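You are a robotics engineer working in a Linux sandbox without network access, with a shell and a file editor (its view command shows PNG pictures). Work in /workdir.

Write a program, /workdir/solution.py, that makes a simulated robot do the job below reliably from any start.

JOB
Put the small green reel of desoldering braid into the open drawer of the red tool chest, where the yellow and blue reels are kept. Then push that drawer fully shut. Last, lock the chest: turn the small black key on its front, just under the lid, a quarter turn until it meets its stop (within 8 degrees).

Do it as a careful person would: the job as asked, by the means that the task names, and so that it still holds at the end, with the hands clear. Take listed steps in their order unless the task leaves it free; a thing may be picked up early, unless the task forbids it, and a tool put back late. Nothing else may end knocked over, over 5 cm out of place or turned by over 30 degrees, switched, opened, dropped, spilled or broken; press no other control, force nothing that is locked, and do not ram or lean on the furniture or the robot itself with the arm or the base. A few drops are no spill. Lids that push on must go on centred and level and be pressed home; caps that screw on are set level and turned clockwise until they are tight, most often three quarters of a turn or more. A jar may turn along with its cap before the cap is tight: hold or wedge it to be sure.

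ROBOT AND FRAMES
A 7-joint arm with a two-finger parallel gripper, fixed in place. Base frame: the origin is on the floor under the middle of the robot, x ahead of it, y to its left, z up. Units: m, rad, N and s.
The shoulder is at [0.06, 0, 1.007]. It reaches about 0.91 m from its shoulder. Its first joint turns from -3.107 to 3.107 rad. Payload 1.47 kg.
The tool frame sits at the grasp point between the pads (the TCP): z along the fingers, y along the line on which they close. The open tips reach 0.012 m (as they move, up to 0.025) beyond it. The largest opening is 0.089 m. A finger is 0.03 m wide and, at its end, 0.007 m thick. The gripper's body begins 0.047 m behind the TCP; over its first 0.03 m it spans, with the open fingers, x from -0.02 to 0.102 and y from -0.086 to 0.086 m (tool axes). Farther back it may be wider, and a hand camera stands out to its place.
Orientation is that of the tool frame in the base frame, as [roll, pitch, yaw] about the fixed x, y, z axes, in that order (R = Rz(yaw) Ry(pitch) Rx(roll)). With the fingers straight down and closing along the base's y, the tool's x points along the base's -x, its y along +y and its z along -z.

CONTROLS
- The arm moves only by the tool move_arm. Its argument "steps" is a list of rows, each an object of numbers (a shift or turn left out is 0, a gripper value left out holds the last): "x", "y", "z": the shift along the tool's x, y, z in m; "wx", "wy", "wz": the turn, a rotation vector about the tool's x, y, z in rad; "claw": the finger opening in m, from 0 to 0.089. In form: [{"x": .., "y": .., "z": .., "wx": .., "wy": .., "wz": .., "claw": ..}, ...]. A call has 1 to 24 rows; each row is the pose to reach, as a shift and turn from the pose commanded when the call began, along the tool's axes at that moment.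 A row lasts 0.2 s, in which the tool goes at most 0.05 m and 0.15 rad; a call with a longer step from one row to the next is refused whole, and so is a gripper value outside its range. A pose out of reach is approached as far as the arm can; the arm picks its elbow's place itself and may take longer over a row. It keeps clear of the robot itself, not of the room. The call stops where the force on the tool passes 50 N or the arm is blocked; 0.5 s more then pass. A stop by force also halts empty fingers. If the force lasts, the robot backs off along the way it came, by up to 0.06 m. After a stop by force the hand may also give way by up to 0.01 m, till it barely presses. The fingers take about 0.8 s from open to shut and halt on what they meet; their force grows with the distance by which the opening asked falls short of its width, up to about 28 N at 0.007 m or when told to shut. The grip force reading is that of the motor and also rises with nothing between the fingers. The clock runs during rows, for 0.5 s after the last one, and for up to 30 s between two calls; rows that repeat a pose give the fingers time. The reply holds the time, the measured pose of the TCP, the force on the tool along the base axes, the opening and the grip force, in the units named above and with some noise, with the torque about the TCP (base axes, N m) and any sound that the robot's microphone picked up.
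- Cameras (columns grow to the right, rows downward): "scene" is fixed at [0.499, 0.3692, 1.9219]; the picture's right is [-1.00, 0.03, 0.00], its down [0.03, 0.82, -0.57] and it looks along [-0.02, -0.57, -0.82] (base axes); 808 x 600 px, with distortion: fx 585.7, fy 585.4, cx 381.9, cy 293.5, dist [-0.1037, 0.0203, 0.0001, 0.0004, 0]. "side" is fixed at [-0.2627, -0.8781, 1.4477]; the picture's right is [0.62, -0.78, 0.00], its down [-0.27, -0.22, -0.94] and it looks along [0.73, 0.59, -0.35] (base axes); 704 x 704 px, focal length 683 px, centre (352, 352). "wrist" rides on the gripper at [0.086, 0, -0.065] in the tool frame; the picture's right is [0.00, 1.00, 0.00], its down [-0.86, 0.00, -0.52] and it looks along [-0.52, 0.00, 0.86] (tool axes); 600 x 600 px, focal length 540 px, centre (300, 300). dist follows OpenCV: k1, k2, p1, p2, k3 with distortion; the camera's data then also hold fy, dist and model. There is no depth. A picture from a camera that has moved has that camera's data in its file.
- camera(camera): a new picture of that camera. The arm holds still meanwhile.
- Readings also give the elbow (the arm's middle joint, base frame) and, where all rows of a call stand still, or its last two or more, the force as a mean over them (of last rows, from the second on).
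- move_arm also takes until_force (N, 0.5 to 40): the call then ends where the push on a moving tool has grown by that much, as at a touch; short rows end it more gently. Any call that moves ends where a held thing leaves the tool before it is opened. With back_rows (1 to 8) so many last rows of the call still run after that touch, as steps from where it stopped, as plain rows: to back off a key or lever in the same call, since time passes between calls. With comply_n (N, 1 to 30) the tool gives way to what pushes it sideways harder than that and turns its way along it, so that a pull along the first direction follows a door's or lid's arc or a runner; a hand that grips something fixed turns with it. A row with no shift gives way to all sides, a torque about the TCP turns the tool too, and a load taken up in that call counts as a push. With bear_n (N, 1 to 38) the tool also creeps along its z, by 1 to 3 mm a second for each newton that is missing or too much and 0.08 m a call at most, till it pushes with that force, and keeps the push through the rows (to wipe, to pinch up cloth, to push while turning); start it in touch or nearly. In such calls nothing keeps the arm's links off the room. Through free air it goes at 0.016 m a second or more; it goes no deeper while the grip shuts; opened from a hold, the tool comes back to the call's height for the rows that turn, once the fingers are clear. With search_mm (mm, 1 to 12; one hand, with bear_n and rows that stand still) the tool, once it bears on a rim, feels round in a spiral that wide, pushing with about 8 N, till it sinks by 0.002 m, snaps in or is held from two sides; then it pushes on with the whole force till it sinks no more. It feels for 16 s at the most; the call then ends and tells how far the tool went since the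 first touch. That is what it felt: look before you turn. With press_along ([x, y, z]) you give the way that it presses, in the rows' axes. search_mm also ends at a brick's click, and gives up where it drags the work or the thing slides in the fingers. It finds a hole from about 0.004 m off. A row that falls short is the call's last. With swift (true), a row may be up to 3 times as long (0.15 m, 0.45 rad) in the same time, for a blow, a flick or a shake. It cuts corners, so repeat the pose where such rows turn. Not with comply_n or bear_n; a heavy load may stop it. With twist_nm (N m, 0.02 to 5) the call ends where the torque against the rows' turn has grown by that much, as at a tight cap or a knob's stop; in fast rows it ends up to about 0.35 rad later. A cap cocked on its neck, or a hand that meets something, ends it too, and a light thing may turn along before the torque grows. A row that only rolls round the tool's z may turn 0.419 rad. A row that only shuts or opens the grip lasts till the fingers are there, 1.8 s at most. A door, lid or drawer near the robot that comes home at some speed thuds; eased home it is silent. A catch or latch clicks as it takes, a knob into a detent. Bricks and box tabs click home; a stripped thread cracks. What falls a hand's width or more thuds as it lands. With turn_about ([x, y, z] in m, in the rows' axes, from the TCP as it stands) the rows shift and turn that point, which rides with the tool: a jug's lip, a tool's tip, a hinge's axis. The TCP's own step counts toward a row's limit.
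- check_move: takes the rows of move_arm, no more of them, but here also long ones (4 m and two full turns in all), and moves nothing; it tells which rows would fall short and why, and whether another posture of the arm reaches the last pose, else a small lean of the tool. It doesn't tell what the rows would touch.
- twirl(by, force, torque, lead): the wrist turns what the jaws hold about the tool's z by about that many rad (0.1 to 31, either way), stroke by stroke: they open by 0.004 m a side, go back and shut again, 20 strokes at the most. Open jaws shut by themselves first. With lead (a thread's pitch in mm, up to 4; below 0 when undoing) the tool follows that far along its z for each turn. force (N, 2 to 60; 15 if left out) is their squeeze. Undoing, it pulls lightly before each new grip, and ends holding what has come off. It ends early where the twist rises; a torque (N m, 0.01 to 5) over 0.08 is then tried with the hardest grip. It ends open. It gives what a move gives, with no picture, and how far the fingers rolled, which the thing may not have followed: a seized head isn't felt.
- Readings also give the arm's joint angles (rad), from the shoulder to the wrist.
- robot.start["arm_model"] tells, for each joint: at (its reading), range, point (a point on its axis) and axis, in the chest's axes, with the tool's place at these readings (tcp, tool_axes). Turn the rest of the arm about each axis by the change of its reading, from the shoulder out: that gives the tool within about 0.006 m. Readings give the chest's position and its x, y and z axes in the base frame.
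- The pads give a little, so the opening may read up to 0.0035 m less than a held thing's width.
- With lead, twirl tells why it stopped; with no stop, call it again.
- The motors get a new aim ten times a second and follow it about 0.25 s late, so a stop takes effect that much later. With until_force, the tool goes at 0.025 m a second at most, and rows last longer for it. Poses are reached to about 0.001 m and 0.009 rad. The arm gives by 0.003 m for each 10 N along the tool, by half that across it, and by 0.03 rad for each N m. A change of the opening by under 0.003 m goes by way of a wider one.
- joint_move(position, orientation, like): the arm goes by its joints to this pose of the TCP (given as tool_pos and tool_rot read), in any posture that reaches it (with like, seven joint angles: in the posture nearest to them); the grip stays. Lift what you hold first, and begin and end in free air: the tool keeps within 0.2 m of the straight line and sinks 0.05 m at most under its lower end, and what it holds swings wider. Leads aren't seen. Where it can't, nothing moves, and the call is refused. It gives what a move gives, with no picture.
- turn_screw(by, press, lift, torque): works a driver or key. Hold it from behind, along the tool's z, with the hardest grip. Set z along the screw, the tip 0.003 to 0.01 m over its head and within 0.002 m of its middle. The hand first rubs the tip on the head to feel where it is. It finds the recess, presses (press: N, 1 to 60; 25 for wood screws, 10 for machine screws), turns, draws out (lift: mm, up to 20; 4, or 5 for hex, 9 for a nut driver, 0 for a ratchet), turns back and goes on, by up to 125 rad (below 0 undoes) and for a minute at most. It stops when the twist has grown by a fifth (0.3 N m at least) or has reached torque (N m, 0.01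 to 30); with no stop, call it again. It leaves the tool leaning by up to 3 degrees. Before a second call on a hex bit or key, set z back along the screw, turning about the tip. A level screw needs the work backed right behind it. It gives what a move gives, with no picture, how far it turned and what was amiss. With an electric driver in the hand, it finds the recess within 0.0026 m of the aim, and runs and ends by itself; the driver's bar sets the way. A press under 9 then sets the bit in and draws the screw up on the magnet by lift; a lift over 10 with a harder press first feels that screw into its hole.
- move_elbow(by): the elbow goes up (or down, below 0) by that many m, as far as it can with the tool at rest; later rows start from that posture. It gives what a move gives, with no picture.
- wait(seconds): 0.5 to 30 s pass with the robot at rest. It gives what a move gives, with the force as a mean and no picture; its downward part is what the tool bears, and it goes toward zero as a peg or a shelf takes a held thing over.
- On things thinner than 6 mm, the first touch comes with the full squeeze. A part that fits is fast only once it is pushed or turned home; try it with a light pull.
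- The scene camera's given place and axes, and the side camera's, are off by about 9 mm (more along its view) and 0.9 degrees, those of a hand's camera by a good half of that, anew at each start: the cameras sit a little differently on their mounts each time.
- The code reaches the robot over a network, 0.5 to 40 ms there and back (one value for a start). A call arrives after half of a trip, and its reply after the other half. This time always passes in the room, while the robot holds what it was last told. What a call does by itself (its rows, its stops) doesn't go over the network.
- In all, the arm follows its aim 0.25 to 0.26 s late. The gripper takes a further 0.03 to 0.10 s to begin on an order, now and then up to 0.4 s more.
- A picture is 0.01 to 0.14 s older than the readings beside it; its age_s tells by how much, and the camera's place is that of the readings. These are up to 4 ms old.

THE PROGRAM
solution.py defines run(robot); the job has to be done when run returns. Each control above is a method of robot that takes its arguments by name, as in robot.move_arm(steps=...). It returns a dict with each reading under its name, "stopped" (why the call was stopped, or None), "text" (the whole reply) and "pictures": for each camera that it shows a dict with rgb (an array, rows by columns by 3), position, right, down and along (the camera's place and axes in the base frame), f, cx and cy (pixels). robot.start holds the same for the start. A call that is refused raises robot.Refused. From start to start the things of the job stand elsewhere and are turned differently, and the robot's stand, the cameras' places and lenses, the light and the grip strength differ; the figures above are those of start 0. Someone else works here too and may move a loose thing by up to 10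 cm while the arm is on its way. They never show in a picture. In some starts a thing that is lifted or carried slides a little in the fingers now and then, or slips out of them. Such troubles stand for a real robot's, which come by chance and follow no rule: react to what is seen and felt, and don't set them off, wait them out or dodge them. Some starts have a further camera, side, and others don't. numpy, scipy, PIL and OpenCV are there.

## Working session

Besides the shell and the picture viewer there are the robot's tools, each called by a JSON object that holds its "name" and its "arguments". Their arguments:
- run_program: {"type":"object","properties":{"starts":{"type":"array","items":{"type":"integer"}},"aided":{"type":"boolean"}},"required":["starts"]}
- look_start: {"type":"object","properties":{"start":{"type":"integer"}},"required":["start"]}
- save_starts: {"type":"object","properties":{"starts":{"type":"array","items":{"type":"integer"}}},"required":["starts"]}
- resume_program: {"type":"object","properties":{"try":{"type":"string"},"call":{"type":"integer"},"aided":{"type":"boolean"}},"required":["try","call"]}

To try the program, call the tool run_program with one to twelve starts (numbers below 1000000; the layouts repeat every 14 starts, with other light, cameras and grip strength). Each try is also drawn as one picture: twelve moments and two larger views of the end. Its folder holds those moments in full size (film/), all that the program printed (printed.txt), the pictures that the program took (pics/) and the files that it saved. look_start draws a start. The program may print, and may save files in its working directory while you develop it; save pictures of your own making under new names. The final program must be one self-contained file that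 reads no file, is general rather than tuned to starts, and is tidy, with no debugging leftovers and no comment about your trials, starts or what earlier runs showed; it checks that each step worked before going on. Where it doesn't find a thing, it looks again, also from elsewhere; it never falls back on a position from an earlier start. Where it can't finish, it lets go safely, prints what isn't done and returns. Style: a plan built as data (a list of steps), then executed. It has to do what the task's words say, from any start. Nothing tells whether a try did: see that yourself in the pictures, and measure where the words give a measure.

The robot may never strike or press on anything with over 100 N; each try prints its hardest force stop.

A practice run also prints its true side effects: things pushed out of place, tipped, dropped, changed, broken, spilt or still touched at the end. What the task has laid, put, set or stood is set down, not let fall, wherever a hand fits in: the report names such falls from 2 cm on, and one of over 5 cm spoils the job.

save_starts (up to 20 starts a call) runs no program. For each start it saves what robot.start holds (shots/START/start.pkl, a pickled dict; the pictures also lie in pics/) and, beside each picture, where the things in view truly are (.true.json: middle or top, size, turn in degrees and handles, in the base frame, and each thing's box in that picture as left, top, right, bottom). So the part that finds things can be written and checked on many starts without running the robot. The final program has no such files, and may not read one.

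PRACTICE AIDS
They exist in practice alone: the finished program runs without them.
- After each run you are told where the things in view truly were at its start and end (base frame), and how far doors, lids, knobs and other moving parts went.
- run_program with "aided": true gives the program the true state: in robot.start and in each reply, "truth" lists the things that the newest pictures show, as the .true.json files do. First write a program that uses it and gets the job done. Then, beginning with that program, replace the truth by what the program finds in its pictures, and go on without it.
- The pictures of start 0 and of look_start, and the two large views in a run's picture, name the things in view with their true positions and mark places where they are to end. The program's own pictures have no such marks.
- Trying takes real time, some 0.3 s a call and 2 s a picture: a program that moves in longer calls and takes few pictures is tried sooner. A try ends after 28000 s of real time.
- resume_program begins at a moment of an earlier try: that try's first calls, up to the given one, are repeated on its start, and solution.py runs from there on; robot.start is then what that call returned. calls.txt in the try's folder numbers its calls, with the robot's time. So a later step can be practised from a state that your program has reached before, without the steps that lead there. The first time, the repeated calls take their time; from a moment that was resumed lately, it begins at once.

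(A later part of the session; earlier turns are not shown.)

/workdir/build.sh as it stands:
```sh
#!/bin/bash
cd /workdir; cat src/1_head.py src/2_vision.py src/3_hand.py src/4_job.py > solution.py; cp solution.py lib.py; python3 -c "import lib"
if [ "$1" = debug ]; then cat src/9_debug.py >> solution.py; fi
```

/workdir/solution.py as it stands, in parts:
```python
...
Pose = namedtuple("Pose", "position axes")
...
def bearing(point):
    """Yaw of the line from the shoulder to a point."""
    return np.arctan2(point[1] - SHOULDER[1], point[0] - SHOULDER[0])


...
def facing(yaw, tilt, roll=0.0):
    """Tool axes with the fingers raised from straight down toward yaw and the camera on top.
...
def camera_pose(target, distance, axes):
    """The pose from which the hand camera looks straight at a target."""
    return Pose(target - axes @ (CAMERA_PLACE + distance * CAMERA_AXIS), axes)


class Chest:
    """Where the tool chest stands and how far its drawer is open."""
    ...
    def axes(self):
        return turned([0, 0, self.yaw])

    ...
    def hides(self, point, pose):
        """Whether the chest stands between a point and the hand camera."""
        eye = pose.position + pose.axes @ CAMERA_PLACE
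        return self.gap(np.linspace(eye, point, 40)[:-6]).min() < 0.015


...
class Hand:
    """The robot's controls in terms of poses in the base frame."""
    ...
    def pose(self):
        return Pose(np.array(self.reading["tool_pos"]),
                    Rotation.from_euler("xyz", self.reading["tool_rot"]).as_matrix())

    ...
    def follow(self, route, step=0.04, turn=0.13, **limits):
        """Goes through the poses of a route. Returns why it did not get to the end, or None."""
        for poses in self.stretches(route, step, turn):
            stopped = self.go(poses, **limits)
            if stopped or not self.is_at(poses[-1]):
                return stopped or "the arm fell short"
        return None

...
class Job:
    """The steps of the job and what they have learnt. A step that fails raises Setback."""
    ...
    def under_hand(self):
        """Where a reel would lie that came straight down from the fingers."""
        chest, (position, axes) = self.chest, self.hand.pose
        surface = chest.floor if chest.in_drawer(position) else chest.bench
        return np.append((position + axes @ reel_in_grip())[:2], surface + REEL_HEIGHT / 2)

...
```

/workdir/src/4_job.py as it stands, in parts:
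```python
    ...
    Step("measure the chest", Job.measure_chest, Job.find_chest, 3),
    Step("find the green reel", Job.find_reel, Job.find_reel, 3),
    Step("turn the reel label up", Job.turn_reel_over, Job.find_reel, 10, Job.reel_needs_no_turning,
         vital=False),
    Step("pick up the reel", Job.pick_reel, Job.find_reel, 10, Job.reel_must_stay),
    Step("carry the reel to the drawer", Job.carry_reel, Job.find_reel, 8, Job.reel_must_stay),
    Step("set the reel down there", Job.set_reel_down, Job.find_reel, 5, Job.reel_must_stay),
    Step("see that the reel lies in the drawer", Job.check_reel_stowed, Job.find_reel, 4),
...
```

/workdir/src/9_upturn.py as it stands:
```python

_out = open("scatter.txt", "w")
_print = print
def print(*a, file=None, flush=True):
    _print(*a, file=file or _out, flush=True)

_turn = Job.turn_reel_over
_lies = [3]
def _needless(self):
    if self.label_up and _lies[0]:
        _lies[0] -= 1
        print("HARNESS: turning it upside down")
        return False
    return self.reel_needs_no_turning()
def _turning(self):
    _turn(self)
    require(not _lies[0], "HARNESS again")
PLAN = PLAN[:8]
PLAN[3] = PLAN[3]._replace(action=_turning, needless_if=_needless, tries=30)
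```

{"name": "run_program", "arguments": {"starts": [501]}}

```text
start 501: the program ran to its end; ended at 116 s after 84 calls; force stops 0; side effects: none; picture: runs/045_start501/film.png
truly, at the start (base frame, m): desoldering braid middle [0.776, -0.157, 0.905], turned 22.0 degrees; inside of the tool chest braid drawer top [0.532, 0.458, 1.114], turned -45.0 degrees; tool chest braid drawer middle [0.512, 0.438, 1.122], slid to 0.15 (shut 0.0, open 0.212); tool chest lock key middle [0.563, 0.417, 1.231], turned to 0.0 degrees (shut 0.0, open 90.0); desoldering braid middle [0.439, 0.481, 1.119], turned -51.0 degrees; desoldering braid middle [0.5, 0.425, 1.119], turned -35.0 degrees
truly, at the end (base frame, m): desoldering braid middle [0.637, 0.458, 1.119], turned 67.0 degrees; tool chest braid drawer middle [0.618, 0.544, 1.122], slid to -0.0 (shut 0.0, open 0.212); tool chest lock key middle [0.563, 0.417, 1.231], turned to 90.0 degrees (shut 0.0, open 90.0); tool chest tweezers drawer middle [0.618, 0.544, 1.171], slid to 0.0 (shut 0.0, open 0.212); desoldering braid middle [0.606, 0.531, 1.119], turned -35.0 degrees; tool chest lid middle [0.74, 0.468, 1.29], turned to -0.0 degrees (shut 0.0, open 95.0); desoldering braid middle [0.545, 0.587, 1.119], turned -51.0 degrees; tool chest drivers drawer middle [0.716, 0.443, 1.067], slid to 0.0 (shut 0.0, open 0.212); tool chest flux drawer middle [0.817, 0.346, 1.171], slid to 0.0 (shut 0.0, open 0.212); tool chest stubs drawer middle [0.817, 0.346, 1.122], slid to 0.0 (shut 0.0, open 0.212); tool chest boards drawer middle [0.715, 0.443, 1.006], slid to 0.0 (shut 0.0, open 0.212); flux pen middle [0.321, 0.434, 0.908], turned 35.0 degrees; brass standoff middle [0.396, 0.523, 0.913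], turned -45.0 degrees; tool chest spools drawer middle [0.715, 0.443, 0.941], slid to 0.0 (shut 0.0, open 0.212)
truly, parts that move: tool chest braid drawer slides from 0 (shut) to 212 (open) mm: 150 at the start, -0 to 150 on the way, -0 at the end; tool chest lock key turns from 0 (shut) to 90 (open) degrees: 0 at the start, 0 to 90 on the way, 90 at the end; tool chest lid turns from 0 (shut) to 95 (open) degrees: -0 at the start, -0 to -0 on the way, -0 at the end; tool chest tweezers drawer slides from 0 (shut) to 212 (open) mm: 0 at the start, 0 to 0 on the way, 0 at the end; tool chest drivers drawer slides from 0 (shut) to 212 (open) mm: 0 at the start, 0 to 0 on the way, 0 at the end; tool chest flux drawer slides from 0 (shut) to 212 (open) mm: 0 at the start, 0 to 0 on the way, 0 at the end; tool chest stubs drawer slides from 0 (shut) to 212 (open) mm: 0 at the start, 0 to 0 on the way, 0 at the end; tool chest boards drawer slides from 0 (shut) to 212 (open) mm: 0 at the start, 0 to 0 on the way, 0 at the end
The chest's lock is at [0.573 0.429 1.231] m; its drawer is open by 0.149 m.
The green reel lies at [ 0.775 -0.157  0.906] m, label up.
Could not pick up the reel: the reel has moved.
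The green reel lies at [ 0.829 -0.163  0.906] m, label up.
The green reel lies in the drawer.
The drawer is shut.
The key stands at its stop, turned by 90 degrees.
Done: the reel is in the drawer, the drawer is shut and the chest is locked.
```

```bash
cd /workdir && cat > src/9_peek.py <<'EOF'

def run(robot):
    print(robot.start["text"][:900])
EOF
./build.sh && cat src/9_peek.py >> solution.py
```

```text
(no output)
```

{"name": "resume_program", "arguments": {"try": "043_start501", "call": 46}}

```text
start 501: the program ran to its end; ended at 53 s after 0 calls; force stops 0; side effects: wick is still touched; picture: runs/046_start501/film.png
truly, at the start (base frame, m): desoldering braid middle [0.776, -0.157, 0.905], turned 22.0 degrees; inside of the tool chest braid drawer top [0.532, 0.458, 1.114], turned -45.0 degrees; tool chest braid drawer middle [0.512, 0.438, 1.122], slid to 0.15 (shut 0.0, open 0.212); tool chest lock key middle [0.563, 0.417, 1.231], turned to 0.0 degrees (shut 0.0, open 90.0); desoldering braid middle [0.439, 0.481, 1.119], turned -51.0 degrees; desoldering braid middle [0.5, 0.425, 1.119], turned -35.0 degrees
truly, at the end (base frame, m): desoldering braid middle [0.751, -0.16, 0.952], turned 21.0 degrees; inside of the tool chest braid drawer top [0.532, 0.458, 1.114], turned -45.0 degrees; tool chest braid drawer middle [0.512, 0.438, 1.122], slid to 0.15 (shut 0.0, open 0.212); tool chest lock key middle [0.563, 0.417, 1.231], turned to 0.0 degrees (shut 0.0, open 90.0); antistatic tray middle [1.037, -0.009, 0.912], turned -44.0 degrees; heat sink middle [0.914, 0.129, 0.91], turned -30.0 degrees
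truly, parts that move: tool chest braid drawer slides from 0 (shut) to 212 (open) mm: 150 at the start, 150 to 150 on the way, 150 at the end; tool chest lock key turns from 0 (shut) to 90 (open) degrees: 0 at the start, 0 to 0 on the way, 0 at the end; tool chest lid turns from 0 (shut) to 95 (open) degrees: -0 at the start, -0 to -0 on the way, -0 at the end; tool chest tweezers drawer slides from 0 (shut) to 212 (open) mm: 0 at the start, 0 to 0 on the way, 0 at the end; tool chest drivers drawer slides from 0 (shut) to 212 (open) mm: 0 at the start, 0 to 0 on the way, 0 at the end; tool chest flux drawer slides from 0 (shut) to 212 (open) mm: 0 at the start, 0 to 0 on the way, 0 at the end; tool chest stubs drawer slides from 0 (shut) to 212 (open) mm: 0 at the start, 0 to 0 on the way, 0 at the end; tool chest boards drawer slides from 0 (shut) to 212 (open) mm: 0 at the start, 0 to 0 on the way, 0 at the end
clock: 52.8
tool_pos: [0.7502, -0.1596, 0.9753]
tool_rot: [3.138, -0.528, 0.311]
wrist_force: [-0.6, 0.6, -0.2]
mean force: [-0.49, -0.05, -0.04]
wrist_torque: [0.0, 0.0, 0.02]
grip_width: 0.0441
grasp_force: 19.9
joint angles: [-0.099, 0.541, -0.255, 1.459, 0.607, 0.791, -0.956]
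elbow: [0.2513, -0.0332, 1.2311]
joints allow a turn about the tool's z of: [4.189, -2.793]
chest position: [-0.0001, -0.0002, 1.0068]
chest axes: [[1.0, 0.0, 0.0], [0.0, 1.0, 0.0], [0.0, 0.0, 1.0]]
```

{"name": "resume_program", "arguments": {"try": "043_start501", "call": 49}}

```text
start 501: the program ran to its end; ended at 57 s after 0 calls; force stops 0; side effects: wick is still touched; picture: runs/047_start501/film.png
truly, at the start (base frame, m): desoldering braid middle [0.776, -0.157, 0.905], turned 22.0 degrees; inside of the tool chest braid drawer top [0.532, 0.458, 1.114], turned -45.0 degrees; tool chest braid drawer middle [0.512, 0.438, 1.122], slid to 0.15 (shut 0.0, open 0.212); tool chest lock key middle [0.563, 0.417, 1.231], turned to 0.0 degrees (shut 0.0, open 90.0); desoldering braid middle [0.439, 0.481, 1.119], turned -51.0 degrees; desoldering braid middle [0.5, 0.425, 1.119], turned -35.0 degrees
truly, at the end (base frame, m): desoldering braid middle [0.62, 0.183, 1.167], turned 34.0 degrees; inside of the tool chest braid drawer top [0.532, 0.458, 1.114], turned -45.0 degrees; tool chest braid drawer middle [0.512, 0.438, 1.122], slid to 0.15 (shut 0.0, open 0.212); tool chest lock key middle [0.563, 0.417, 1.231], turned to 0.0 degrees (shut 0.0, open 90.0); tool chest flux drawer middle [0.817, 0.346, 1.171], slid to 0.0 (shut 0.0, open 0.212); tool chest stubs drawer middle [0.817, 0.346, 1.122], slid to 0.0 (shut 0.0, open 0.212); desoldering braid middle [0.5, 0.425, 1.119], turned -35.0 degrees; tool chest drivers drawer middle [0.716, 0.443, 1.067], slid to 0.0 (shut 0.0, open 0.212); tool chest lid middle [0.74, 0.468, 1.29], turned to -0.0 degrees (shut 0.0, open 95.0); tool chest boards drawer middle [0.715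, 0.443, 1.006], slid to 0.0 (shut 0.0, open 0.212); desoldering braid middle [0.439, 0.481, 1.119], turned -51.0 degrees; tool chest tweezers drawer middle [0.618, 0.544, 1.171], slid to 0.0 (shut 0.0, open 0.212); tool chest spools drawer middle [0.715, 0.443, 0.941], slid to 0.0 (shut 0.0, open 0.212); heat sink middle [0.914, 0.129, 0.91], turned -30.0 degrees
truly, parts that move: tool chest braid drawer slides from 0 (shut) to 212 (open) mm: 150 at the start, 150 to 150 on the way, 150 at the end; tool chest lock key turns from 0 (shut) to 90 (open) degrees: 0 at the start, 0 to 0 on the way, 0 at the end; tool chest flux drawer slides from 0 (shut) to 212 (open) mm: 0 at the start, 0 to 0 on the way, 0 at the end; tool chest stubs drawer slides from 0 (shut) to 212 (open) mm: 0 at the start, 0 to 0 on the way, 0 at the end; tool chest drivers drawer slides from 0 (shut) to 212 (open) mm: 0 at the start, 0 to 0 on the way, 0 at the end; tool chest lid turns from 0 (shut) to 95 (open) degrees: -0 at the start, -0 to -0 on the way, -0 at the end; tool chest boards drawer slides from 0 (shut) to 212 (open) mm: 0 at the start, 0 to 0 on the way, 0 at the end; tool chest tweezers drawer slides from 0 (shut) to 212 (open) mm: 0 at the start, 0 to 0 on the way, 0 at the end
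clock: 57.2
tool_pos: [0.6188, 0.183, 1.1899]
tool_rot: [-3.14, -0.521, 0.529]
wrist_force: [-0.6, 0.6, -0.2]
mean force: [-0.27, -0.06, 0.07]
wrist_torque: [0.0, 0.0, 0.02]
grip_width: 0.0441
grasp_force: 19.9
joint angles: [0.284, 0.017, -0.012, 1.58, 0.15, 1.042, -0.3]
elbow: [0.1143, 0.0158, 1.2981]
joints allow a turn about the tool's z of: [3.316, -2.618]
chest position: [-0.0001, -0.0002, 1.0068]
chest axes: [[1.0, 0.0, 0.0], [0.0, 1.0, 0.0], [0.0, 0.0, 1.0]]
```

{"name": "resume_program", "arguments": {"try": "043_start501", "call": 50}}

```text
start 501: the program ran to its end; ended at 57 s after 0 calls; force stops 0; side effects: none; picture: runs/048_start501/film.png
truly, at the start (base frame, m): desoldering braid middle [0.776, -0.157, 0.905], turned 22.0 degrees; inside of the tool chest braid drawer top [0.532, 0.458, 1.114], turned -45.0 degrees; tool chest braid drawer middle [0.512, 0.438, 1.122], slid to 0.15 (shut 0.0, open 0.212); tool chest lock key middle [0.563, 0.417, 1.231], turned to 0.0 degrees (shut 0.0, open 90.0); desoldering braid middle [0.439, 0.481, 1.119], turned -51.0 degrees; desoldering braid middle [0.5, 0.425, 1.119], turned -35.0 degrees
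truly, at the end (base frame, m): desoldering braid middle [0.675, 0.039, 0.905], turned 34.0 degrees; inside of the tool chest braid drawer top [0.532, 0.458, 1.114], turned -45.0 degrees; tool chest braid drawer middle [0.512, 0.438, 1.122], slid to 0.15 (shut 0.0, open 0.212); tool chest lock key middle [0.563, 0.417, 1.231], turned to 0.0 degrees (shut 0.0, open 90.0); tool chest spools drawer middle [0.715, 0.443, 0.941], slid to 0.0 (shut 0.0, open 0.212); tool chest boards drawer middle [0.715, 0.443, 1.006], slid to 0.0 (shut 0.0, open 0.212); tool chest drivers drawer middle [0.716, 0.443, 1.067], slid to 0.0 (shut 0.0, open 0.212); tool chest stubs drawer middle [0.817, 0.346, 1.122], slid to 0.0 (shut 0.0, open 0.212); heat sink middle [0.914, 0.129, 0.91], turned -30.0 degrees; desoldering braid middle [0.5, 0.425, 1.119], turned -35.0 degrees; tool chest flux drawer middle [0.817, 0.346, 1.171], slid to 0.0 (shut 0.0, open 0.212); desoldering braid middle [0.439, 0.481, 1.119], turned -51.0 degrees; flux pen middle [0.321, 0.434, 0.908], turned 35.0 degrees; tool chest tweezers drawer middle [0.618, 0.544, 1.171], slid to 0.0 (shut 0.0, open 0.212); desoldering braid middle [1.044, 0.196, 0.905], turned -45.0 degrees; tool chest lid middle [0.74, 0.468, 1.29], turned to -0.0 degrees (shut 0.0, open 95.0)
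truly, parts that move: tool chest braid drawer slides from 0 (shut) to 212 (open) mm: 150 at the start, 150 to 150 on the way, 150 at the end; tool chest lock key turns from 0 (shut) to 90 (open) degrees: 0 at the start, 0 to 0 on the way, 0 at the end; tool chest boards drawer slides from 0 (shut) to 212 (open) mm: 0 at the start, 0 to 0 on the way, 0 at the end; tool chest spools drawer slides from 0 (shut) to 212 (open) mm: 0 at the start, 0 to 0 on the way, 0 at the end; tool chest drivers drawer slides from 0 (shut) to 212 (open) mm: 0 at the start, 0 to 0 on the way, 0 at the end; tool chest stubs drawer slides from 0 (shut) to 212 (open) mm: 0 at the start, 0 to 0 on the way, 0 at the end; tool chest flux drawer slides from 0 (shut) to 212 (open) mm: 0 at the start, 0 to 0 on the way, 0 at the end; tool chest tweezers drawer slides from 0 (shut) to 212 (open) mm: 0 at the start, 0 to 0 on the way, 0 at the end
clock: 57.4
tool_pos: [0.6189, 0.1799, 0.9725]
tool_rot: [-3.137, -0.521, 0.77]
wrist_force: [-0.6, 0.6, -0.1]
mean force: [-0.08, -0.05, -0.2]
wrist_torque: [0.0, 0.0, 0.02]
grip_width: 0.0888
grasp_force: 0.0
joint angles: [0.264, 0.12, -0.007, 2.049, 0.487, 0.562, -0.876]
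elbow: [0.1455, 0.0223, 1.2908]
joints allow a turn about the tool's z of: [4.014, -2.094]
chest position: [-0.0001, -0.0002, 1.0068]
chest axes: [[1.0, 0.0, 0.0], [0.0, 1.0, 0.0], [0.0, 0.0, 1.0]]
```

```bash
cd /workdir && cat > src/9_short.py <<'EOF'

def run(robot):
    job = Job.__new__(Job)
    job.hand = hand = Hand(robot)
    job.chest = Chest([0.573, 0.429, 1.231], np.radians(45), 0.149)
    job.calibration = None
    start = hand.pose
    for z, yaw in ((1.0, 0.75), (1.05, 0.69), (1.1, 0.63), (1.15, 0.57), (1.19, 0.53)):
        hand.follow([Pose(np.array([0.6188, 0.183, z]), facing(yaw, 30))])
        print("at", hand.pose.position.round(3), hand.reading["joint angles"])
        point = job.under_hand()
        chest = job.chest
        yaws = (bearing(point), chest.yaw, chest.yaw + 0.8)
        stands = [camera_pose(point, distance, facing(yaw, tilt))
                  for distance in (0.3, 0.22) for yaw in yaws for tilt in (30, 45, 60, 80)]
        stands = [stand for stand in stands if not chest.hides(point, stand)]
        route = next(filter(None, map(job.route_to, stands)), None)
        print("  route", [(p.position.round(3).tolist(), p.axes[:, 2].round(2).tolist()) for p in route])
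        why = hand.follow(route)
        print("  ->", why, hand.pose.position.round(3), hand.reading["joint angles"])
        if why:
            print(hand.reading["text"])
EOF
./build.sh && cat src/9_short.py >> solution.py
```

```text
(no output)
```

{"name": "resume_program", "arguments": {"try": "043_start501", "call": 50}}

```text
start 501: the program ran to its end; ended at 72 s after 15 calls; force stops 0; side effects: none; picture: runs/049_start501/film.png
truly, at the start (base frame, m): desoldering braid middle [0.776, -0.157, 0.905], turned 22.0 degrees; inside of the tool chest braid drawer top [0.532, 0.458, 1.114], turned -45.0 degrees; tool chest braid drawer middle [0.512, 0.438, 1.122], slid to 0.15 (shut 0.0, open 0.212); tool chest lock key middle [0.563, 0.417, 1.231], turned to 0.0 degrees (shut 0.0, open 90.0); desoldering braid middle [0.439, 0.481, 1.119], turned -51.0 degrees; desoldering braid middle [0.5, 0.425, 1.119], turned -35.0 degrees
truly, at the end (base frame, m): desoldering braid middle [0.662, 0.07, 0.905], turned 39.0 degrees; inside of the tool chest braid drawer top [0.532, 0.458, 1.114], turned -45.0 degrees; tool chest braid drawer middle [0.512, 0.438, 1.122], slid to 0.15 (shut 0.0, open 0.212); tool chest lock key middle [0.563, 0.417, 1.231], turned to 0.0 degrees (shut 0.0, open 90.0); desoldering braid middle [0.5, 0.425, 1.119], turned -35.0 degrees; tool chest stubs drawer middle [0.817, 0.346, 1.122], slid to 0.0 (shut 0.0, open 0.212); tool chest flux drawer middle [0.817, 0.346, 1.171], slid to 0.0 (shut 0.0, open 0.212); tool chest drivers drawer middle [0.716, 0.443, 1.067], slid to 0.0 (shut 0.0, open 0.212); tool chest boards drawer middle [0.715, 0.443, 1.006], slid to 0.0 (shut 0.0, open 0.212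); desoldering braid middle [0.439, 0.481, 1.119], turned -51.0 degrees; tool chest spools drawer middle [0.715, 0.443, 0.941], slid to 0.0 (shut 0.0, open 0.212); tool chest tweezers drawer middle [0.618, 0.544, 1.171], slid to 0.0 (shut 0.0, open 0.212); tool chest lid middle [0.74, 0.468, 1.29], turned to -0.0 degrees (shut 0.0, open 95.0); heat sink middle [0.914, 0.129, 0.91], turned -30.0 degrees; flux pen middle [0.321, 0.434, 0.908], turned 35.0 degrees
truly, parts that move: tool chest braid drawer slides from 0 (shut) to 212 (open) mm: 150 at the start, 150 to 150 on the way, 150 at the end; tool chest lock key turns from 0 (shut) to 90 (open) degrees: 0 at the start, 0 to 0 on the way, 0 at the end; tool chest boards drawer slides from 0 (shut) to 212 (open) mm: 0 at the start, 0 to 0 on the way, 0 at the end; tool chest stubs drawer slides from 0 (shut) to 212 (open) mm: 0 at the start, 0 to 0 on the way, 0 at the end; tool chest drivers drawer slides from 0 (shut) to 212 (open) mm: 0 at the start, 0 to 0 on the way, 0 at the end; tool chest spools drawer slides from 0 (shut) to 212 (open) mm: 0 at the start, 0 to 0 on the way, 0 at the end; tool chest flux drawer slides from 0 (shut) to 212 (open) mm: 0 at the start, 0 to 0 on the way, 0 at the end; tool chest tweezers drawer slides from 0 (shut) to 212 (open) mm: 0 at the start, 0 to 0 on the way, 0 at the end
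at [0.619 0.183 1.   ] [0.272, 0.087, -0.012, 2.016, 0.428, 0.613, -0.787]
  route [([0.583, 0.171, 1.106], [0.48, 0.16, -0.87])]
  -> None [0.583 0.171 1.107] [0.278, -0.141, 0.037, 1.997, 0.007, 0.761, -0.005]
at [0.619 0.183 1.05 ] [0.291, 0.033, -0.03, 1.95, 0.328, 0.695, -0.628]
  route [([0.584, 0.171, 1.106], [0.48, 0.16, -0.87])]
  -> None [0.584 0.17  1.106] [0.286, -0.136, 0.026, 1.99, 0.003, 0.77, -0.005]
at [0.618 0.184 1.1  ] [0.298, 0.005, -0.035, 1.843, 0.253, 0.815, -0.494]
  route [([0.583, 0.172, 1.106], [0.48, 0.16, -0.87])]
  -> None [0.583 0.171 1.106] [0.293, -0.145, 0.024, 2.007, 0.0, 0.75, -0.005]
at [0.619 0.183 1.15 ] [0.298, 0.003, -0.031, 1.705, 0.188, 0.944, -0.374]
  route [([0.583, 0.171, 1.106], [0.48, 0.16, -0.87])]
  -> None [0.584 0.171 1.106] [0.3, -0.138, 0.014, 1.997, 0.009, 0.761, -0.003]
at [0.618 0.184 1.19 ] [0.298, 0.016, -0.024, 1.578, 0.143, 1.044, -0.295]
  route [([0.583, 0.172, 1.106], [0.48, 0.16, -0.87])]
  -> None [0.583 0.171 1.106] [0.298, -0.143, 0.017, 2.005, 0.002, 0.752, -0.005]
```

```bash
cd /workdir && python3 - <<'EOF'
p='src/4_job.py'
s=open(p).read()
for a,b in (('Job.find_reel, Job.find_reel, 3)','Job.find_reel, Job.find_reel, 6)'),
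            ('Job.pick_reel, Job.find_reel, 10,','Job.pick_reel, Job.find_reel, 15,'),
            ('Job.carry_reel, Job.find_reel, 8,','Job.carry_reel, Job.find_reel, 15,'),
            ('Job.set_reel_down, Job.find_reel, 5,','Job.set_reel_down, Job.find_reel, 8,')):
    assert s.count(a)==1,a
    s=s.replace(a,b)
open(p,'w').write(s)
EOF
./build.sh && diff final_candidate_4.py solution.py; awk 'length>100' solution.py; ./build.sh debug && cat src/9_upturn.py >> solution.py
```

```text
1160c1160
<     Step("find the green reel", Job.find_reel, Job.find_reel, 3),
---
>     Step("find the green reel", Job.find_reel, Job.find_reel, 6),
1163,1165c1163,1165
<     Step("pick up the reel", Job.pick_reel, Job.find_reel, 10, Job.reel_must_stay),
<     Step("carry the reel to the drawer", Job.carry_reel, Job.find_reel, 8, Job.reel_must_stay),
<     Step("set the reel down there", Job.set_reel_down, Job.find_reel, 5, Job.reel_must_stay),
---
>     Step("pick up the reel", Job.pick_reel, Job.find_reel, 15, Job.reel_must_stay),
>     Step("carry the reel to the drawer", Job.carry_reel, Job.find_reel, 15, Job.reel_must_stay),
>     Step("set the reel down there", Job.set_reel_down, Job.find_reel, 8, Job.reel_must_stay),
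```

{"name": "run_program", "arguments": {"starts": [0,1,5,7,8,9]}}

```text
start 0: the program ran to its end; ended at 229 s after 166 calls; force stops 0; side effects: none; picture: runs/050_start0/film.png
truly, at the start (base frame, m): desoldering braid middle [0.393, -0.708, 0.905], turned -6.0 degrees; inside of the tool chest braid drawer top [0.651, 0.047, 1.114], turned -90.0 degrees; tool chest braid drawer middle [0.622, 0.047, 1.122], slid to 0.15 (shut 0.0, open 0.212); tool chest lock key middle [0.643, -0.003, 1.231], turned to 0.0 degrees (shut 0.0, open 90.0); desoldering braid middle [0.6, 0.13, 1.119], turned -96.0 degrees; desoldering braid middle [0.604, 0.047, 1.119], turned -80.0 degrees
truly, at the end (base frame, m): desoldering braid middle [0.574, -0.026, 1.119], turned -152.0 degrees; inside of the tool chest braid drawer top [0.651, 0.047, 1.114], turned -90.0 degrees; tool chest braid drawer middle [0.622, 0.047, 1.122], slid to 0.15 (shut 0.0, open 0.212); tool chest lock key middle [0.643, -0.003, 1.231], turned to 0.0 degrees (shut 0.0, open 90.0); desoldering braid middle [0.604, 0.047, 1.119], turned -80.0 degrees; desoldering braid middle [0.601, 0.13, 1.119], turned -96.0 degrees; desoldering braid middle [0.699, 0.051, 1.119], turned -84.0 degrees; desoldering braid middle [0.699, 0.135, 1.119], turned -91.0 degrees; tool chest tweezers drawer middle [0.772, 0.047, 1.171], slid to 0.0 (shut 0.0, open 0.212); tweezers middle [0.796, 0.044, 1.168], turned -86.0 degrees; tool chest lid middle [0.804, -0.093, 1.29], turned to -0.0 degrees (shut 0.0, open 95.0); tool chest drivers drawer middle [0.769, -0.093, 1.067], slid to 0.0 (shut 0.0, open 0.212); flux pen middle [0.769, -0.234, 1.171], turned -88.0 degrees; tool chest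 flux drawer middle [0.772, -0.234, 1.171], slid to 0.0 (shut 0.0, open 0.212); tool chest stubs drawer middle [0.772, -0.234, 1.122], slid to 0.0 (shut 0.0, open 0.212); tool chest boards drawer middle [0.769, -0.093, 1.006], slid to 0.0 (shut 0.0, open 0.212)
truly, parts that move: tool chest braid drawer slides from 0 (shut) to 212 (open) mm: 150 at the start, 150 to 150 on the way, 150 at the end; tool chest lock key turns from 0 (shut) to 90 (open) degrees: 0 at the start, 0 to 0 on the way, 0 at the end; tool chest lid turns from 0 (shut) to 95 (open) degrees: -0 at the start, -0 to -0 on the way, -0 at the end; tool chest tweezers drawer slides from 0 (shut) to 212 (open) mm: 0 at the start, 0 to 0 on the way, 0 at the end; tool chest flux drawer slides from 0 (shut) to 212 (open) mm: 0 at the start, 0 to 0 on the way, 0 at the end; tool chest drivers drawer slides from 0 (shut) to 212 (open) mm: 0 at the start, 0 to 0 on the way, 0 at the end; tool chest stubs drawer slides from 0 (shut) to 212 (open) mm: 0 at the start, 0 to 0 on the way, 0 at the end; tool chest boards drawer slides from 0 (shut) to 212 (open) mm: 0 at the start, 0 to 0 on the way, 0 at the end

start 1: the program ran to its end; ended at 313 s after 221 calls; force stops 0; side effects: none; picture: runs/050_start1/film.png
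truly, at the start (base frame, m): desoldering braid middle [0.474, -0.674, 0.905], turned -8.0 degrees; inside of the tool chest braid drawer top [0.701, 0.047, 1.114], turned -90.0 degrees; tool chest braid drawer middle [0.672, 0.047, 1.122], slid to 0.15 (shut 0.0, open 0.212); tool chest lock key middle [0.693, -0.003, 1.231], turned to 0.0 degrees (shut 0.0, open 90.0); desoldering braid middle [0.65, 0.13, 1.119], turned -96.0 degrees; desoldering braid middle [0.654, 0.047, 1.119], turned -80.0 degrees
truly, at the end (base frame, m): desoldering braid middle [0.625, -0.029, 1.119], turned 50.0 degrees; inside of the tool chest braid drawer top [0.701, 0.047, 1.114], turned -90.0 degrees; tool chest braid drawer middle [0.672, 0.047, 1.122], slid to 0.15 (shut 0.0, open 0.212); tool chest lock key middle [0.693, -0.003, 1.231], turned to 0.0 degrees (shut 0.0, open 90.0); desoldering braid middle [0.654, 0.047, 1.119], turned -80.0 degrees; desoldering braid middle [0.65, 0.13, 1.119], turned -96.0 degrees; desoldering braid middle [0.749, 0.051, 1.119], turned -84.0 degrees; desoldering braid middle [0.749, 0.135, 1.119], turned -91.0 degrees; tool chest tweezers drawer middle [0.822, 0.047, 1.171], slid to 0.0 (shut 0.0, open 0.212); tool chest lid middle [0.854, -0.093, 1.29], turned to -0.0 degrees (shut 0.0, open 95.0); tool chest drivers drawer middle [0.819, -0.093, 1.067], slid to 0.0 (shut 0.0, open 0.212); tool chest flux drawer middle [0.822, -0.234, 1.171], slid to 0.0 (shut 0.0, open 0.212); tool chest stubs drawer middle [0.822, -0.234, 1.122], slid to 0.0 (shut 0.0, open 0.212); tool chest boards drawer middle [0.819, -0.093, 1.006], slid to 0.0 (shut 0.0, open 0.212); flux pen middle [0.534, 0.179, 0.908], turned -10.0 degrees; flux pen middle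 [0.883, -0.243, 1.171], turned -94.0 degrees
truly, parts that move: tool chest braid drawer slides from 0 (shut) to 212 (open) mm: 150 at the start, 150 to 150 on the way, 150 at the end; tool chest lock key turns from 0 (shut) to 90 (open) degrees: 0 at the start, 0 to 0 on the way, 0 at the end; tool chest lid turns from 0 (shut) to 95 (open) degrees: -0 at the start, -0 to -0 on the way, -0 at the end; tool chest tweezers drawer slides from 0 (shut) to 212 (open) mm: 0 at the start, 0 to 0 on the way, 0 at the end; tool chest drivers drawer slides from 0 (shut) to 212 (open) mm: 0 at the start, 0 to 0 on the way, 0 at the end; tool chest flux drawer slides from 0 (shut) to 212 (open) mm: 0 at the start, 0 to 0 on the way, 0 at the end; tool chest boards drawer slides from 0 (shut) to 212 (open) mm: 0 at the start, 0 to 0 on the way, 0 at the end; tool chest stubs drawer slides from 0 (shut) to 212 (open) mm: 0 at the start, 0 to 0 on the way, 0 at the end

start 5: the program ran to its end; ended at 283 s after 206 calls; force stops 0; side effects: none; picture: runs/050_start5/film.png
truly, at the start (base frame, m): desoldering braid middle [0.089, -0.809, 0.905], turned -156.0 degrees; inside of the tool chest braid drawer top [0.564, -0.497, 1.114], turned -135.0 degrees; tool chest braid drawer middle [0.544, -0.477, 1.122], slid to 0.15 (shut 0.0, open 0.212); tool chest lock key middle [0.523, -0.527, 1.231], turned to 0.0 degrees (shut 0.0, open 90.0)
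truly, at the end (base frame, m): desoldering braid middle [0.458, -0.496, 1.119], turned -120.0 degrees; inside of the tool chest braid drawer top [0.564, -0.497, 1.114], turned -135.0 degrees; tool chest braid drawer middle [0.544, -0.477, 1.122], slid to 0.15 (shut 0.0, open 0.212); tool chest lock key middle [0.523, -0.527, 1.231], turned to 0.0 degrees (shut 0.0, open 90.0); desoldering braid middle [0.531, -0.464, 1.119], turned -125.0 degrees; desoldering braid middle [0.587, -0.404, 1.119], turned -141.0 degrees; desoldering braid middle [0.601, -0.529, 1.119], turned -129.0 degrees; tool chest tweezers drawer middle [0.65, -0.583, 1.171], slid to 0.0 (shut 0.0, open 0.212); tool chest lid middle [0.574, -0.705, 1.29], turned to -0.0 degrees (shut 0.0, open 95.0); tool chest drivers drawer middle [0.549, -0.68, 1.067], slid to 0.0 (shut 0.0, open 0.212); tool chest flux drawer middle [0.452, -0.782, 1.171], slid to 0.0 (shut 0.0, open 0.212); tool chest boards drawer middle [0.549, -0.68, 1.006], slid to 0.0 (shut 0.0, open 0.212); tool chest stubs drawer middle [0.452, -0.782, 1.122], slid to 0.0 (shut 0.0, open 0.212); flux pen middle [0.54, -0.286, 0.908], turned -55.0 degrees; tool chest spools drawer middle [0.548, -0.68, 0.941], slid to 0.0 (shut 0.0, open 0.212)
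truly, parts that move: tool chest braid drawer slides from 0 (shut) to 212 (open) mm: 150 at the start, 150 to 150 on the way, 150 at the end; tool chest lock key turns from 0 (shut) to 90 (open) degrees: 0 at the start, 0 to 0 on the way, 0 at the end; tool chest lid turns from 0 (shut) to 95 (open) degrees: -0 at the start, -0 to -0 on the way, -0 at the end; tool chest tweezers drawer slides from 0 (shut) to 212 (open) mm: 0 at the start, 0 to 0 on the way, 0 at the end; tool chest drivers drawer slides from 0 (shut) to 212 (open) mm: 0 at the start, 0 to 0 on the way, 0 at the end; tool chest flux drawer slides from 0 (shut) to 212 (open) mm: 0 at the start, 0 to 0 on the way, 0 at the end; tool chest stubs drawer slides from 0 (shut) to 212 (open) mm: 0 at the start, 0 to 0 on the way, 0 at the end; tool chest boards drawer slides from 0 (shut) to 212 (open) mm: 0 at the start, 0 to 0 on the way, 0 at the end

start 7: the program ran to its end; ended at 307 s after 211 calls; force stops 0; side effects: none; picture: runs/050_start7/film.png
truly, at the start (base frame, m): desoldering braid middle [0.512, -0.417, 0.905], turned -130.0 degrees; inside of the tool chest braid drawer top [0.751, 0.097, 1.114], turned -90.0 degrees; tool chest braid drawer middle [0.722, 0.097, 1.122], slid to 0.15 (shut 0.0, open 0.212); tool chest lock key middle [0.743, 0.047, 1.231], turned to 0.0 degrees (shut 0.0, open 90.0); desoldering braid middle [0.701, 0.179, 1.119], turned -96.0 degrees; desoldering braid middle [0.704, 0.097, 1.119], turned -80.0 degrees
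truly, at the end (base frame, m): desoldering braid middle [0.673, 0.022, 1.119], turned -49.0 degrees; inside of the tool chest braid drawer top [0.751, 0.097, 1.114], turned -90.0 degrees; tool chest braid drawer middle [0.722, 0.097, 1.122], slid to 0.15 (shut 0.0, open 0.212); tool chest lock key middle [0.743, 0.047, 1.231], turned to 0.0 degrees (shut 0.0, open 90.0); desoldering braid middle [0.704, 0.097, 1.119], turned -80.0 degrees; desoldering braid middle [0.701, 0.179, 1.119], turned -96.0 degrees; desoldering braid middle [0.799, 0.1, 1.119], turned -84.0 degrees; tool chest tweezers drawer middle [0.872, 0.097, 1.171], slid to 0.0 (shut 0.0, open 0.212); tool chest lid middle [0.904, -0.043, 1.29], turned to -0.0 degrees (shut 0.0, open 95.0); tool chest drivers drawer middle [0.869, -0.043, 1.067], slid to 0.0 (shut 0.0, open 0.212); tool chest flux drawer middle [0.872, -0.184, 1.171], slid to 0.0 (shut 0.0, open 0.212); tool chest stubs drawer middle [0.872, -0.184, 1.122], slid to 0.0 (shut 0.0, open 0.212); tool chest boards drawer middle [0.869, -0.043, 1.006], slid to 0.0 (shut 0.0, open 0.212); flux pen middle [0.584, 0.229, 0.908], turned -10.0 degrees; tool chest spools drawer middle [0.868, -0.043, 0.941], slid to 0.0 (shut 0.0, open 0.212)
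truly, parts that move: tool chest braid drawer slides from 0 (shut) to 212 (open) mm: 150 at the start, 150 to 150 on the way, 150 at the end; tool chest lock key turns from 0 (shut) to 90 (open) degrees: 0 at the start, 0 to 0 on the way, 0 at the end; tool chest tweezers drawer slides from 0 (shut) to 212 (open) mm: 0 at the start, 0 to 0 on the way, 0 at the end; tool chest lid turns from 0 (shut) to 95 (open) degrees: -0 at the start, -0 to -0 on the way, -0 at the end; tool chest drivers drawer slides from 0 (shut) to 212 (open) mm: 0 at the start, 0 to 0 on the way, 0 at the end; tool chest flux drawer slides from 0 (shut) to 212 (open) mm: 0 at the start, 0 to 0 on the way, 0 at the end; tool chest boards drawer slides from 0 (shut) to 212 (open) mm: 0 at the start, 0 to 0 on the way, 0 at the end; tool chest stubs drawer slides from 0 (shut) to 212 (open) mm: 0 at the start, 0 to 0 on the way, 0 at the end

start 8: the program ran to its end; ended at 319 s after 543 calls; force stops 0; side effects: wick tipped; picture: runs/050_start8/film.png
truly, at the start (base frame, m): desoldering braid middle [-0.01, -0.791, 0.905], turned -139.0 degrees; inside of the tool chest braid drawer top [0.564, -0.497, 1.114], turned -135.0 degrees; tool chest braid drawer middle [0.544, -0.477, 1.122], slid to 0.15 (shut 0.0, open 0.212); tool chest lock key middle [0.523, -0.527, 1.231], turned to 0.0 degrees (shut 0.0, open 90.0); desoldering braid middle [0.531, -0.464, 1.119], turned -125.0 degrees
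truly, at the end (base frame, m): desoldering braid middle [0.282, -0.589, 0.921], turned 77.0 degrees; inside of the tool chest braid drawer top [0.564, -0.497, 1.114], turned -135.0 degrees; tool chest braid drawer middle [0.544, -0.477, 1.122], slid to 0.15 (shut 0.0, open 0.212); tool chest lock key middle [0.523, -0.527, 1.231], turned to 0.0 degrees (shut 0.0, open 90.0); desoldering braid middle [0.531, -0.464, 1.119], turned -125.0 degrees; desoldering braid middle [0.587, -0.404, 1.119], turned -141.0 degrees
truly, parts that move: tool chest braid drawer slides from 0 (shut) to 212 (open) mm: 150 at the start, 150 to 150 on the way, 150 at the end; tool chest lock key turns from 0 (shut) to 90 (open) degrees: 0 at the start, 0 to 0 on the way, 0 at the end; tool chest tweezers drawer slides from 0 (shut) to 212 (open) mm: 0 at the start, 0 to 0 on the way, 0 at the end; tool chest lid turns from 0 (shut) to 95 (open) degrees: -0 at the start, -0 to -0 on the way, -0 at the end; tool chest drivers drawer slides from 0 (shut) to 212 (open) mm: 0 at the start, 0 to 0 on the way, 0 at the end; tool chest flux drawer slides from 0 (shut) to 212 (open) mm: 0 at the start, 0 to 0 on the way, 0 at the end; tool chest stubs drawer slides from 0 (shut) to 212 (open) mm: 0 at the start, 0 to 0 on the way, 0 at the end; tool chest boards drawer slides from 0 (shut) to 212 (open) mm: 0 at the start, 0 to 0 on the way, 0 at the end

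start 9: the program ran to its end; ended at 293 s after 201 calls; force stops 0; side effects: none; picture: runs/050_start9/film.png
truly, at the start (base frame, m): desoldering braid middle [0.02, -0.682, 0.905], turned 100.0 degrees; inside of the tool chest braid drawer top [0.529, -0.532, 1.114], turned -135.0 degrees; tool chest braid drawer middle [0.509, -0.512, 1.122], slid to 0.15 (shut 0.0, open 0.212); tool chest lock key middle [0.488, -0.563, 1.231], turned to 0.0 degrees (shut 0.0, open 90.0); desoldering braid middle [0.552, -0.439, 1.119], turned -141.0 degrees; desoldering braid middle [0.496, -0.5, 1.119], turned -125.0 degrees
truly, at the end (base frame, m): desoldering braid middle [0.421, -0.534, 1.119], turned 134.0 degrees; inside of the tool chest braid drawer top [0.529, -0.532, 1.114], turned -135.0 degrees; tool chest braid drawer middle [0.509, -0.512, 1.122], slid to 0.15 (shut 0.0, open 0.212); tool chest lock key middle [0.488, -0.563, 1.231], turned to 0.0 degrees (shut 0.0, open 90.0); desoldering braid middle [0.496, -0.5, 1.119], turned -125.0 degrees; desoldering braid middle [0.552, -0.439, 1.119], turned -141.0 degrees; desoldering braid middle [0.566, -0.564, 1.119], turned -129.0 degrees; desoldering braid middle [0.625, -0.505, 1.119], turned -136.0 degrees; tool chest tweezers drawer middle [0.615, -0.618, 1.171], slid to 0.0 (shut 0.0, open 0.212); tool chest lid middle [0.538, -0.74, 1.29], turned to -0.0 degrees (shut 0.0, open 95.0); flux pen middle [0.371, -0.775, 1.171], turned -130.0 degrees; tool chest drivers drawer middle [0.514, -0.716, 1.067], slid to 0.0 (shut 0.0, open 0.212); tool chest flux drawer middle [0.416, -0.817, 1.171], slid to 0.0 (shut 0.0, open 0.212); tool chest stubs drawer middle [0.416,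 -0.817, 1.122], slid to 0.0 (shut 0.0, open 0.212); tool chest boards drawer middle [0.513, -0.715, 1.006], slid to 0.0 (shut 0.0, open 0.212); flux pen middle [0.504, -0.321, 0.908], turned -55.0 degrees
truly, parts that move: tool chest braid drawer slides from 0 (shut) to 212 (open) mm: 150 at the start, 150 to 150 on the way, 150 at the end; tool chest lock key turns from 0 (shut) to 90 (open) degrees: 0 at the start, 0 to 0 on the way, 0 at the end; tool chest lid turns from 0 (shut) to 95 (open) degrees: -0 at the start, -0 to -0 on the way, -0 at the end; tool chest tweezers drawer slides from 0 (shut) to 212 (open) mm: 0 at the start, 0 to 0 on the way, 0 at the end; tool chest drivers drawer slides from 0 (shut) to 212 (open) mm: 0 at the start, 0 to 0 on the way, 0 at the end; tool chest flux drawer slides from 0 (shut) to 212 (open) mm: 0 at the start, 0 to 0 on the way, 0 at the end; tool chest boards drawer slides from 0 (shut) to 212 (open) mm: 0 at the start, 0 to 0 on the way, 0 at the end; tool chest stubs drawer slides from 0 (shut) to 212 (open) mm: 0 at the start, 0 to 0 on the way, 0 at the end
```

```bash
cd /workdir && cat runs/050_start8/scatter.txt | cut -c1-160; ls runs/050_start8/pics | grep png | tail -30 | tr '\n' ' '; for s in 0 1 5 7 9; do echo "== $s"; grep -v -E "HARNESS|lies at" runs/050_start$s/scatter.txt | cut -c1-120; done
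```

```text
The chest's lock is at [ 0.535 -0.539  1.231] m; its drawer is open by 0.150 m.
The green reel lies at [-0.011 -0.792  0.906] m, label up.
HARNESS: turning it upside down
Could not turn the reel label up: the green reel is nowhere in sight.
Could not find the green reel: the green reel is nowhere in sight.
Could not find the green reel: the green reel is nowhere in sight.
Could not find the green reel: the green reel is nowhere in sight.
Could not find the green reel: the green reel is nowhere in sight.
Could not find the green reel: the green reel is nowhere in sight.
Could not find the green reel: the green reel is nowhere in sight.
Not done: find the green reel; turn the reel label up; pick up the reel; carry the reel to the drawer; set the reel down there; see that the reel lies in the dr
420_wrist.png 423_wrist.png 430_wrist.png 431_scene.png 434_wrist.png 435_side.png 438_wrist.png 441_wrist.png 444_wrist.png 447_wrist.png 451_wrist.png 459_wrist.png 472_wrist.png 490_wrist.png 493_wrist.png 496_wrist.png 504_wrist.png 505_scene.png 508_wrist.png 509_side.png 512_wrist.png 515_wrist.png 518_wrist.png 521_wrist.png 524_wrist.png 533_wrist.png 546_wrist.png 564_wrist.png 567_wrist.png 570_wrist.png == 0
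The chest's lock is at [ 6.600e-01 -1.000e-03  1.231e+00] m; its drawer is open by 0.150 m.
Could not turn the reel label up: the reel slipped out of the fingers.
Could not turn the reel label up: the reel slipped out of the fingers.
Could not turn the reel label up: the reel still lies label down.
Could not turn the reel label up: the reel slipped out of the fingers.
The green reel lies in the drawer.
Done: the reel is in the drawer, the drawer is shut and the chest is locked.
== 1
The chest's lock is at [ 0.708 -0.003  1.231] m; its drawer is open by 0.150 m.
Could not turn the reel label up: the reel still lies label down.
Could not turn the reel label up: the reel still lies label down.
Could not turn the reel label up: the reel still lies label down.
Could not pick up the reel: the reel has moved.
The green reel lies in the drawer.
Done: the reel is in the drawer, the drawer is shut and the chest is locked.
== 5
The chest's lock is at [ 0.536 -0.538  1.231] m; its drawer is open by 0.150 m.
Could not turn the reel label up: the reel still lies label down.
Could not turn the reel label up: the reel still lies label down.
Could not turn the reel label up: the reel still lies label down.
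The green reel lies in the drawer.
Done: the reel is in the drawer, the drawer is shut and the chest is locked.
== 7
The chest's lock is at [0.76  0.047 1.231] m; its drawer is open by 0.150 m.
Could not turn the reel label up: the reel still lies label down.
Could not turn the reel label up: the reel has moved.
Could not turn the reel label up: the reel still lies label down.
Could not turn the reel label up: the reel still lies label down.
The green reel lies in the drawer.
Done: the reel is in the drawer, the drawer is shut and the chest is locked.
== 9
The chest's lock is at [ 0.499 -0.575  1.23 ] m; its drawer is open by 0.150 m.
Could not turn the reel label up: the reel still lies label down.
Could not turn the reel label up: the reel still lies label down.
Could not turn the reel label up: the reel still lies label down.
The green reel lies in the drawer.
Done: the reel is in the drawer, the drawer is shut and the chest is locked.
```

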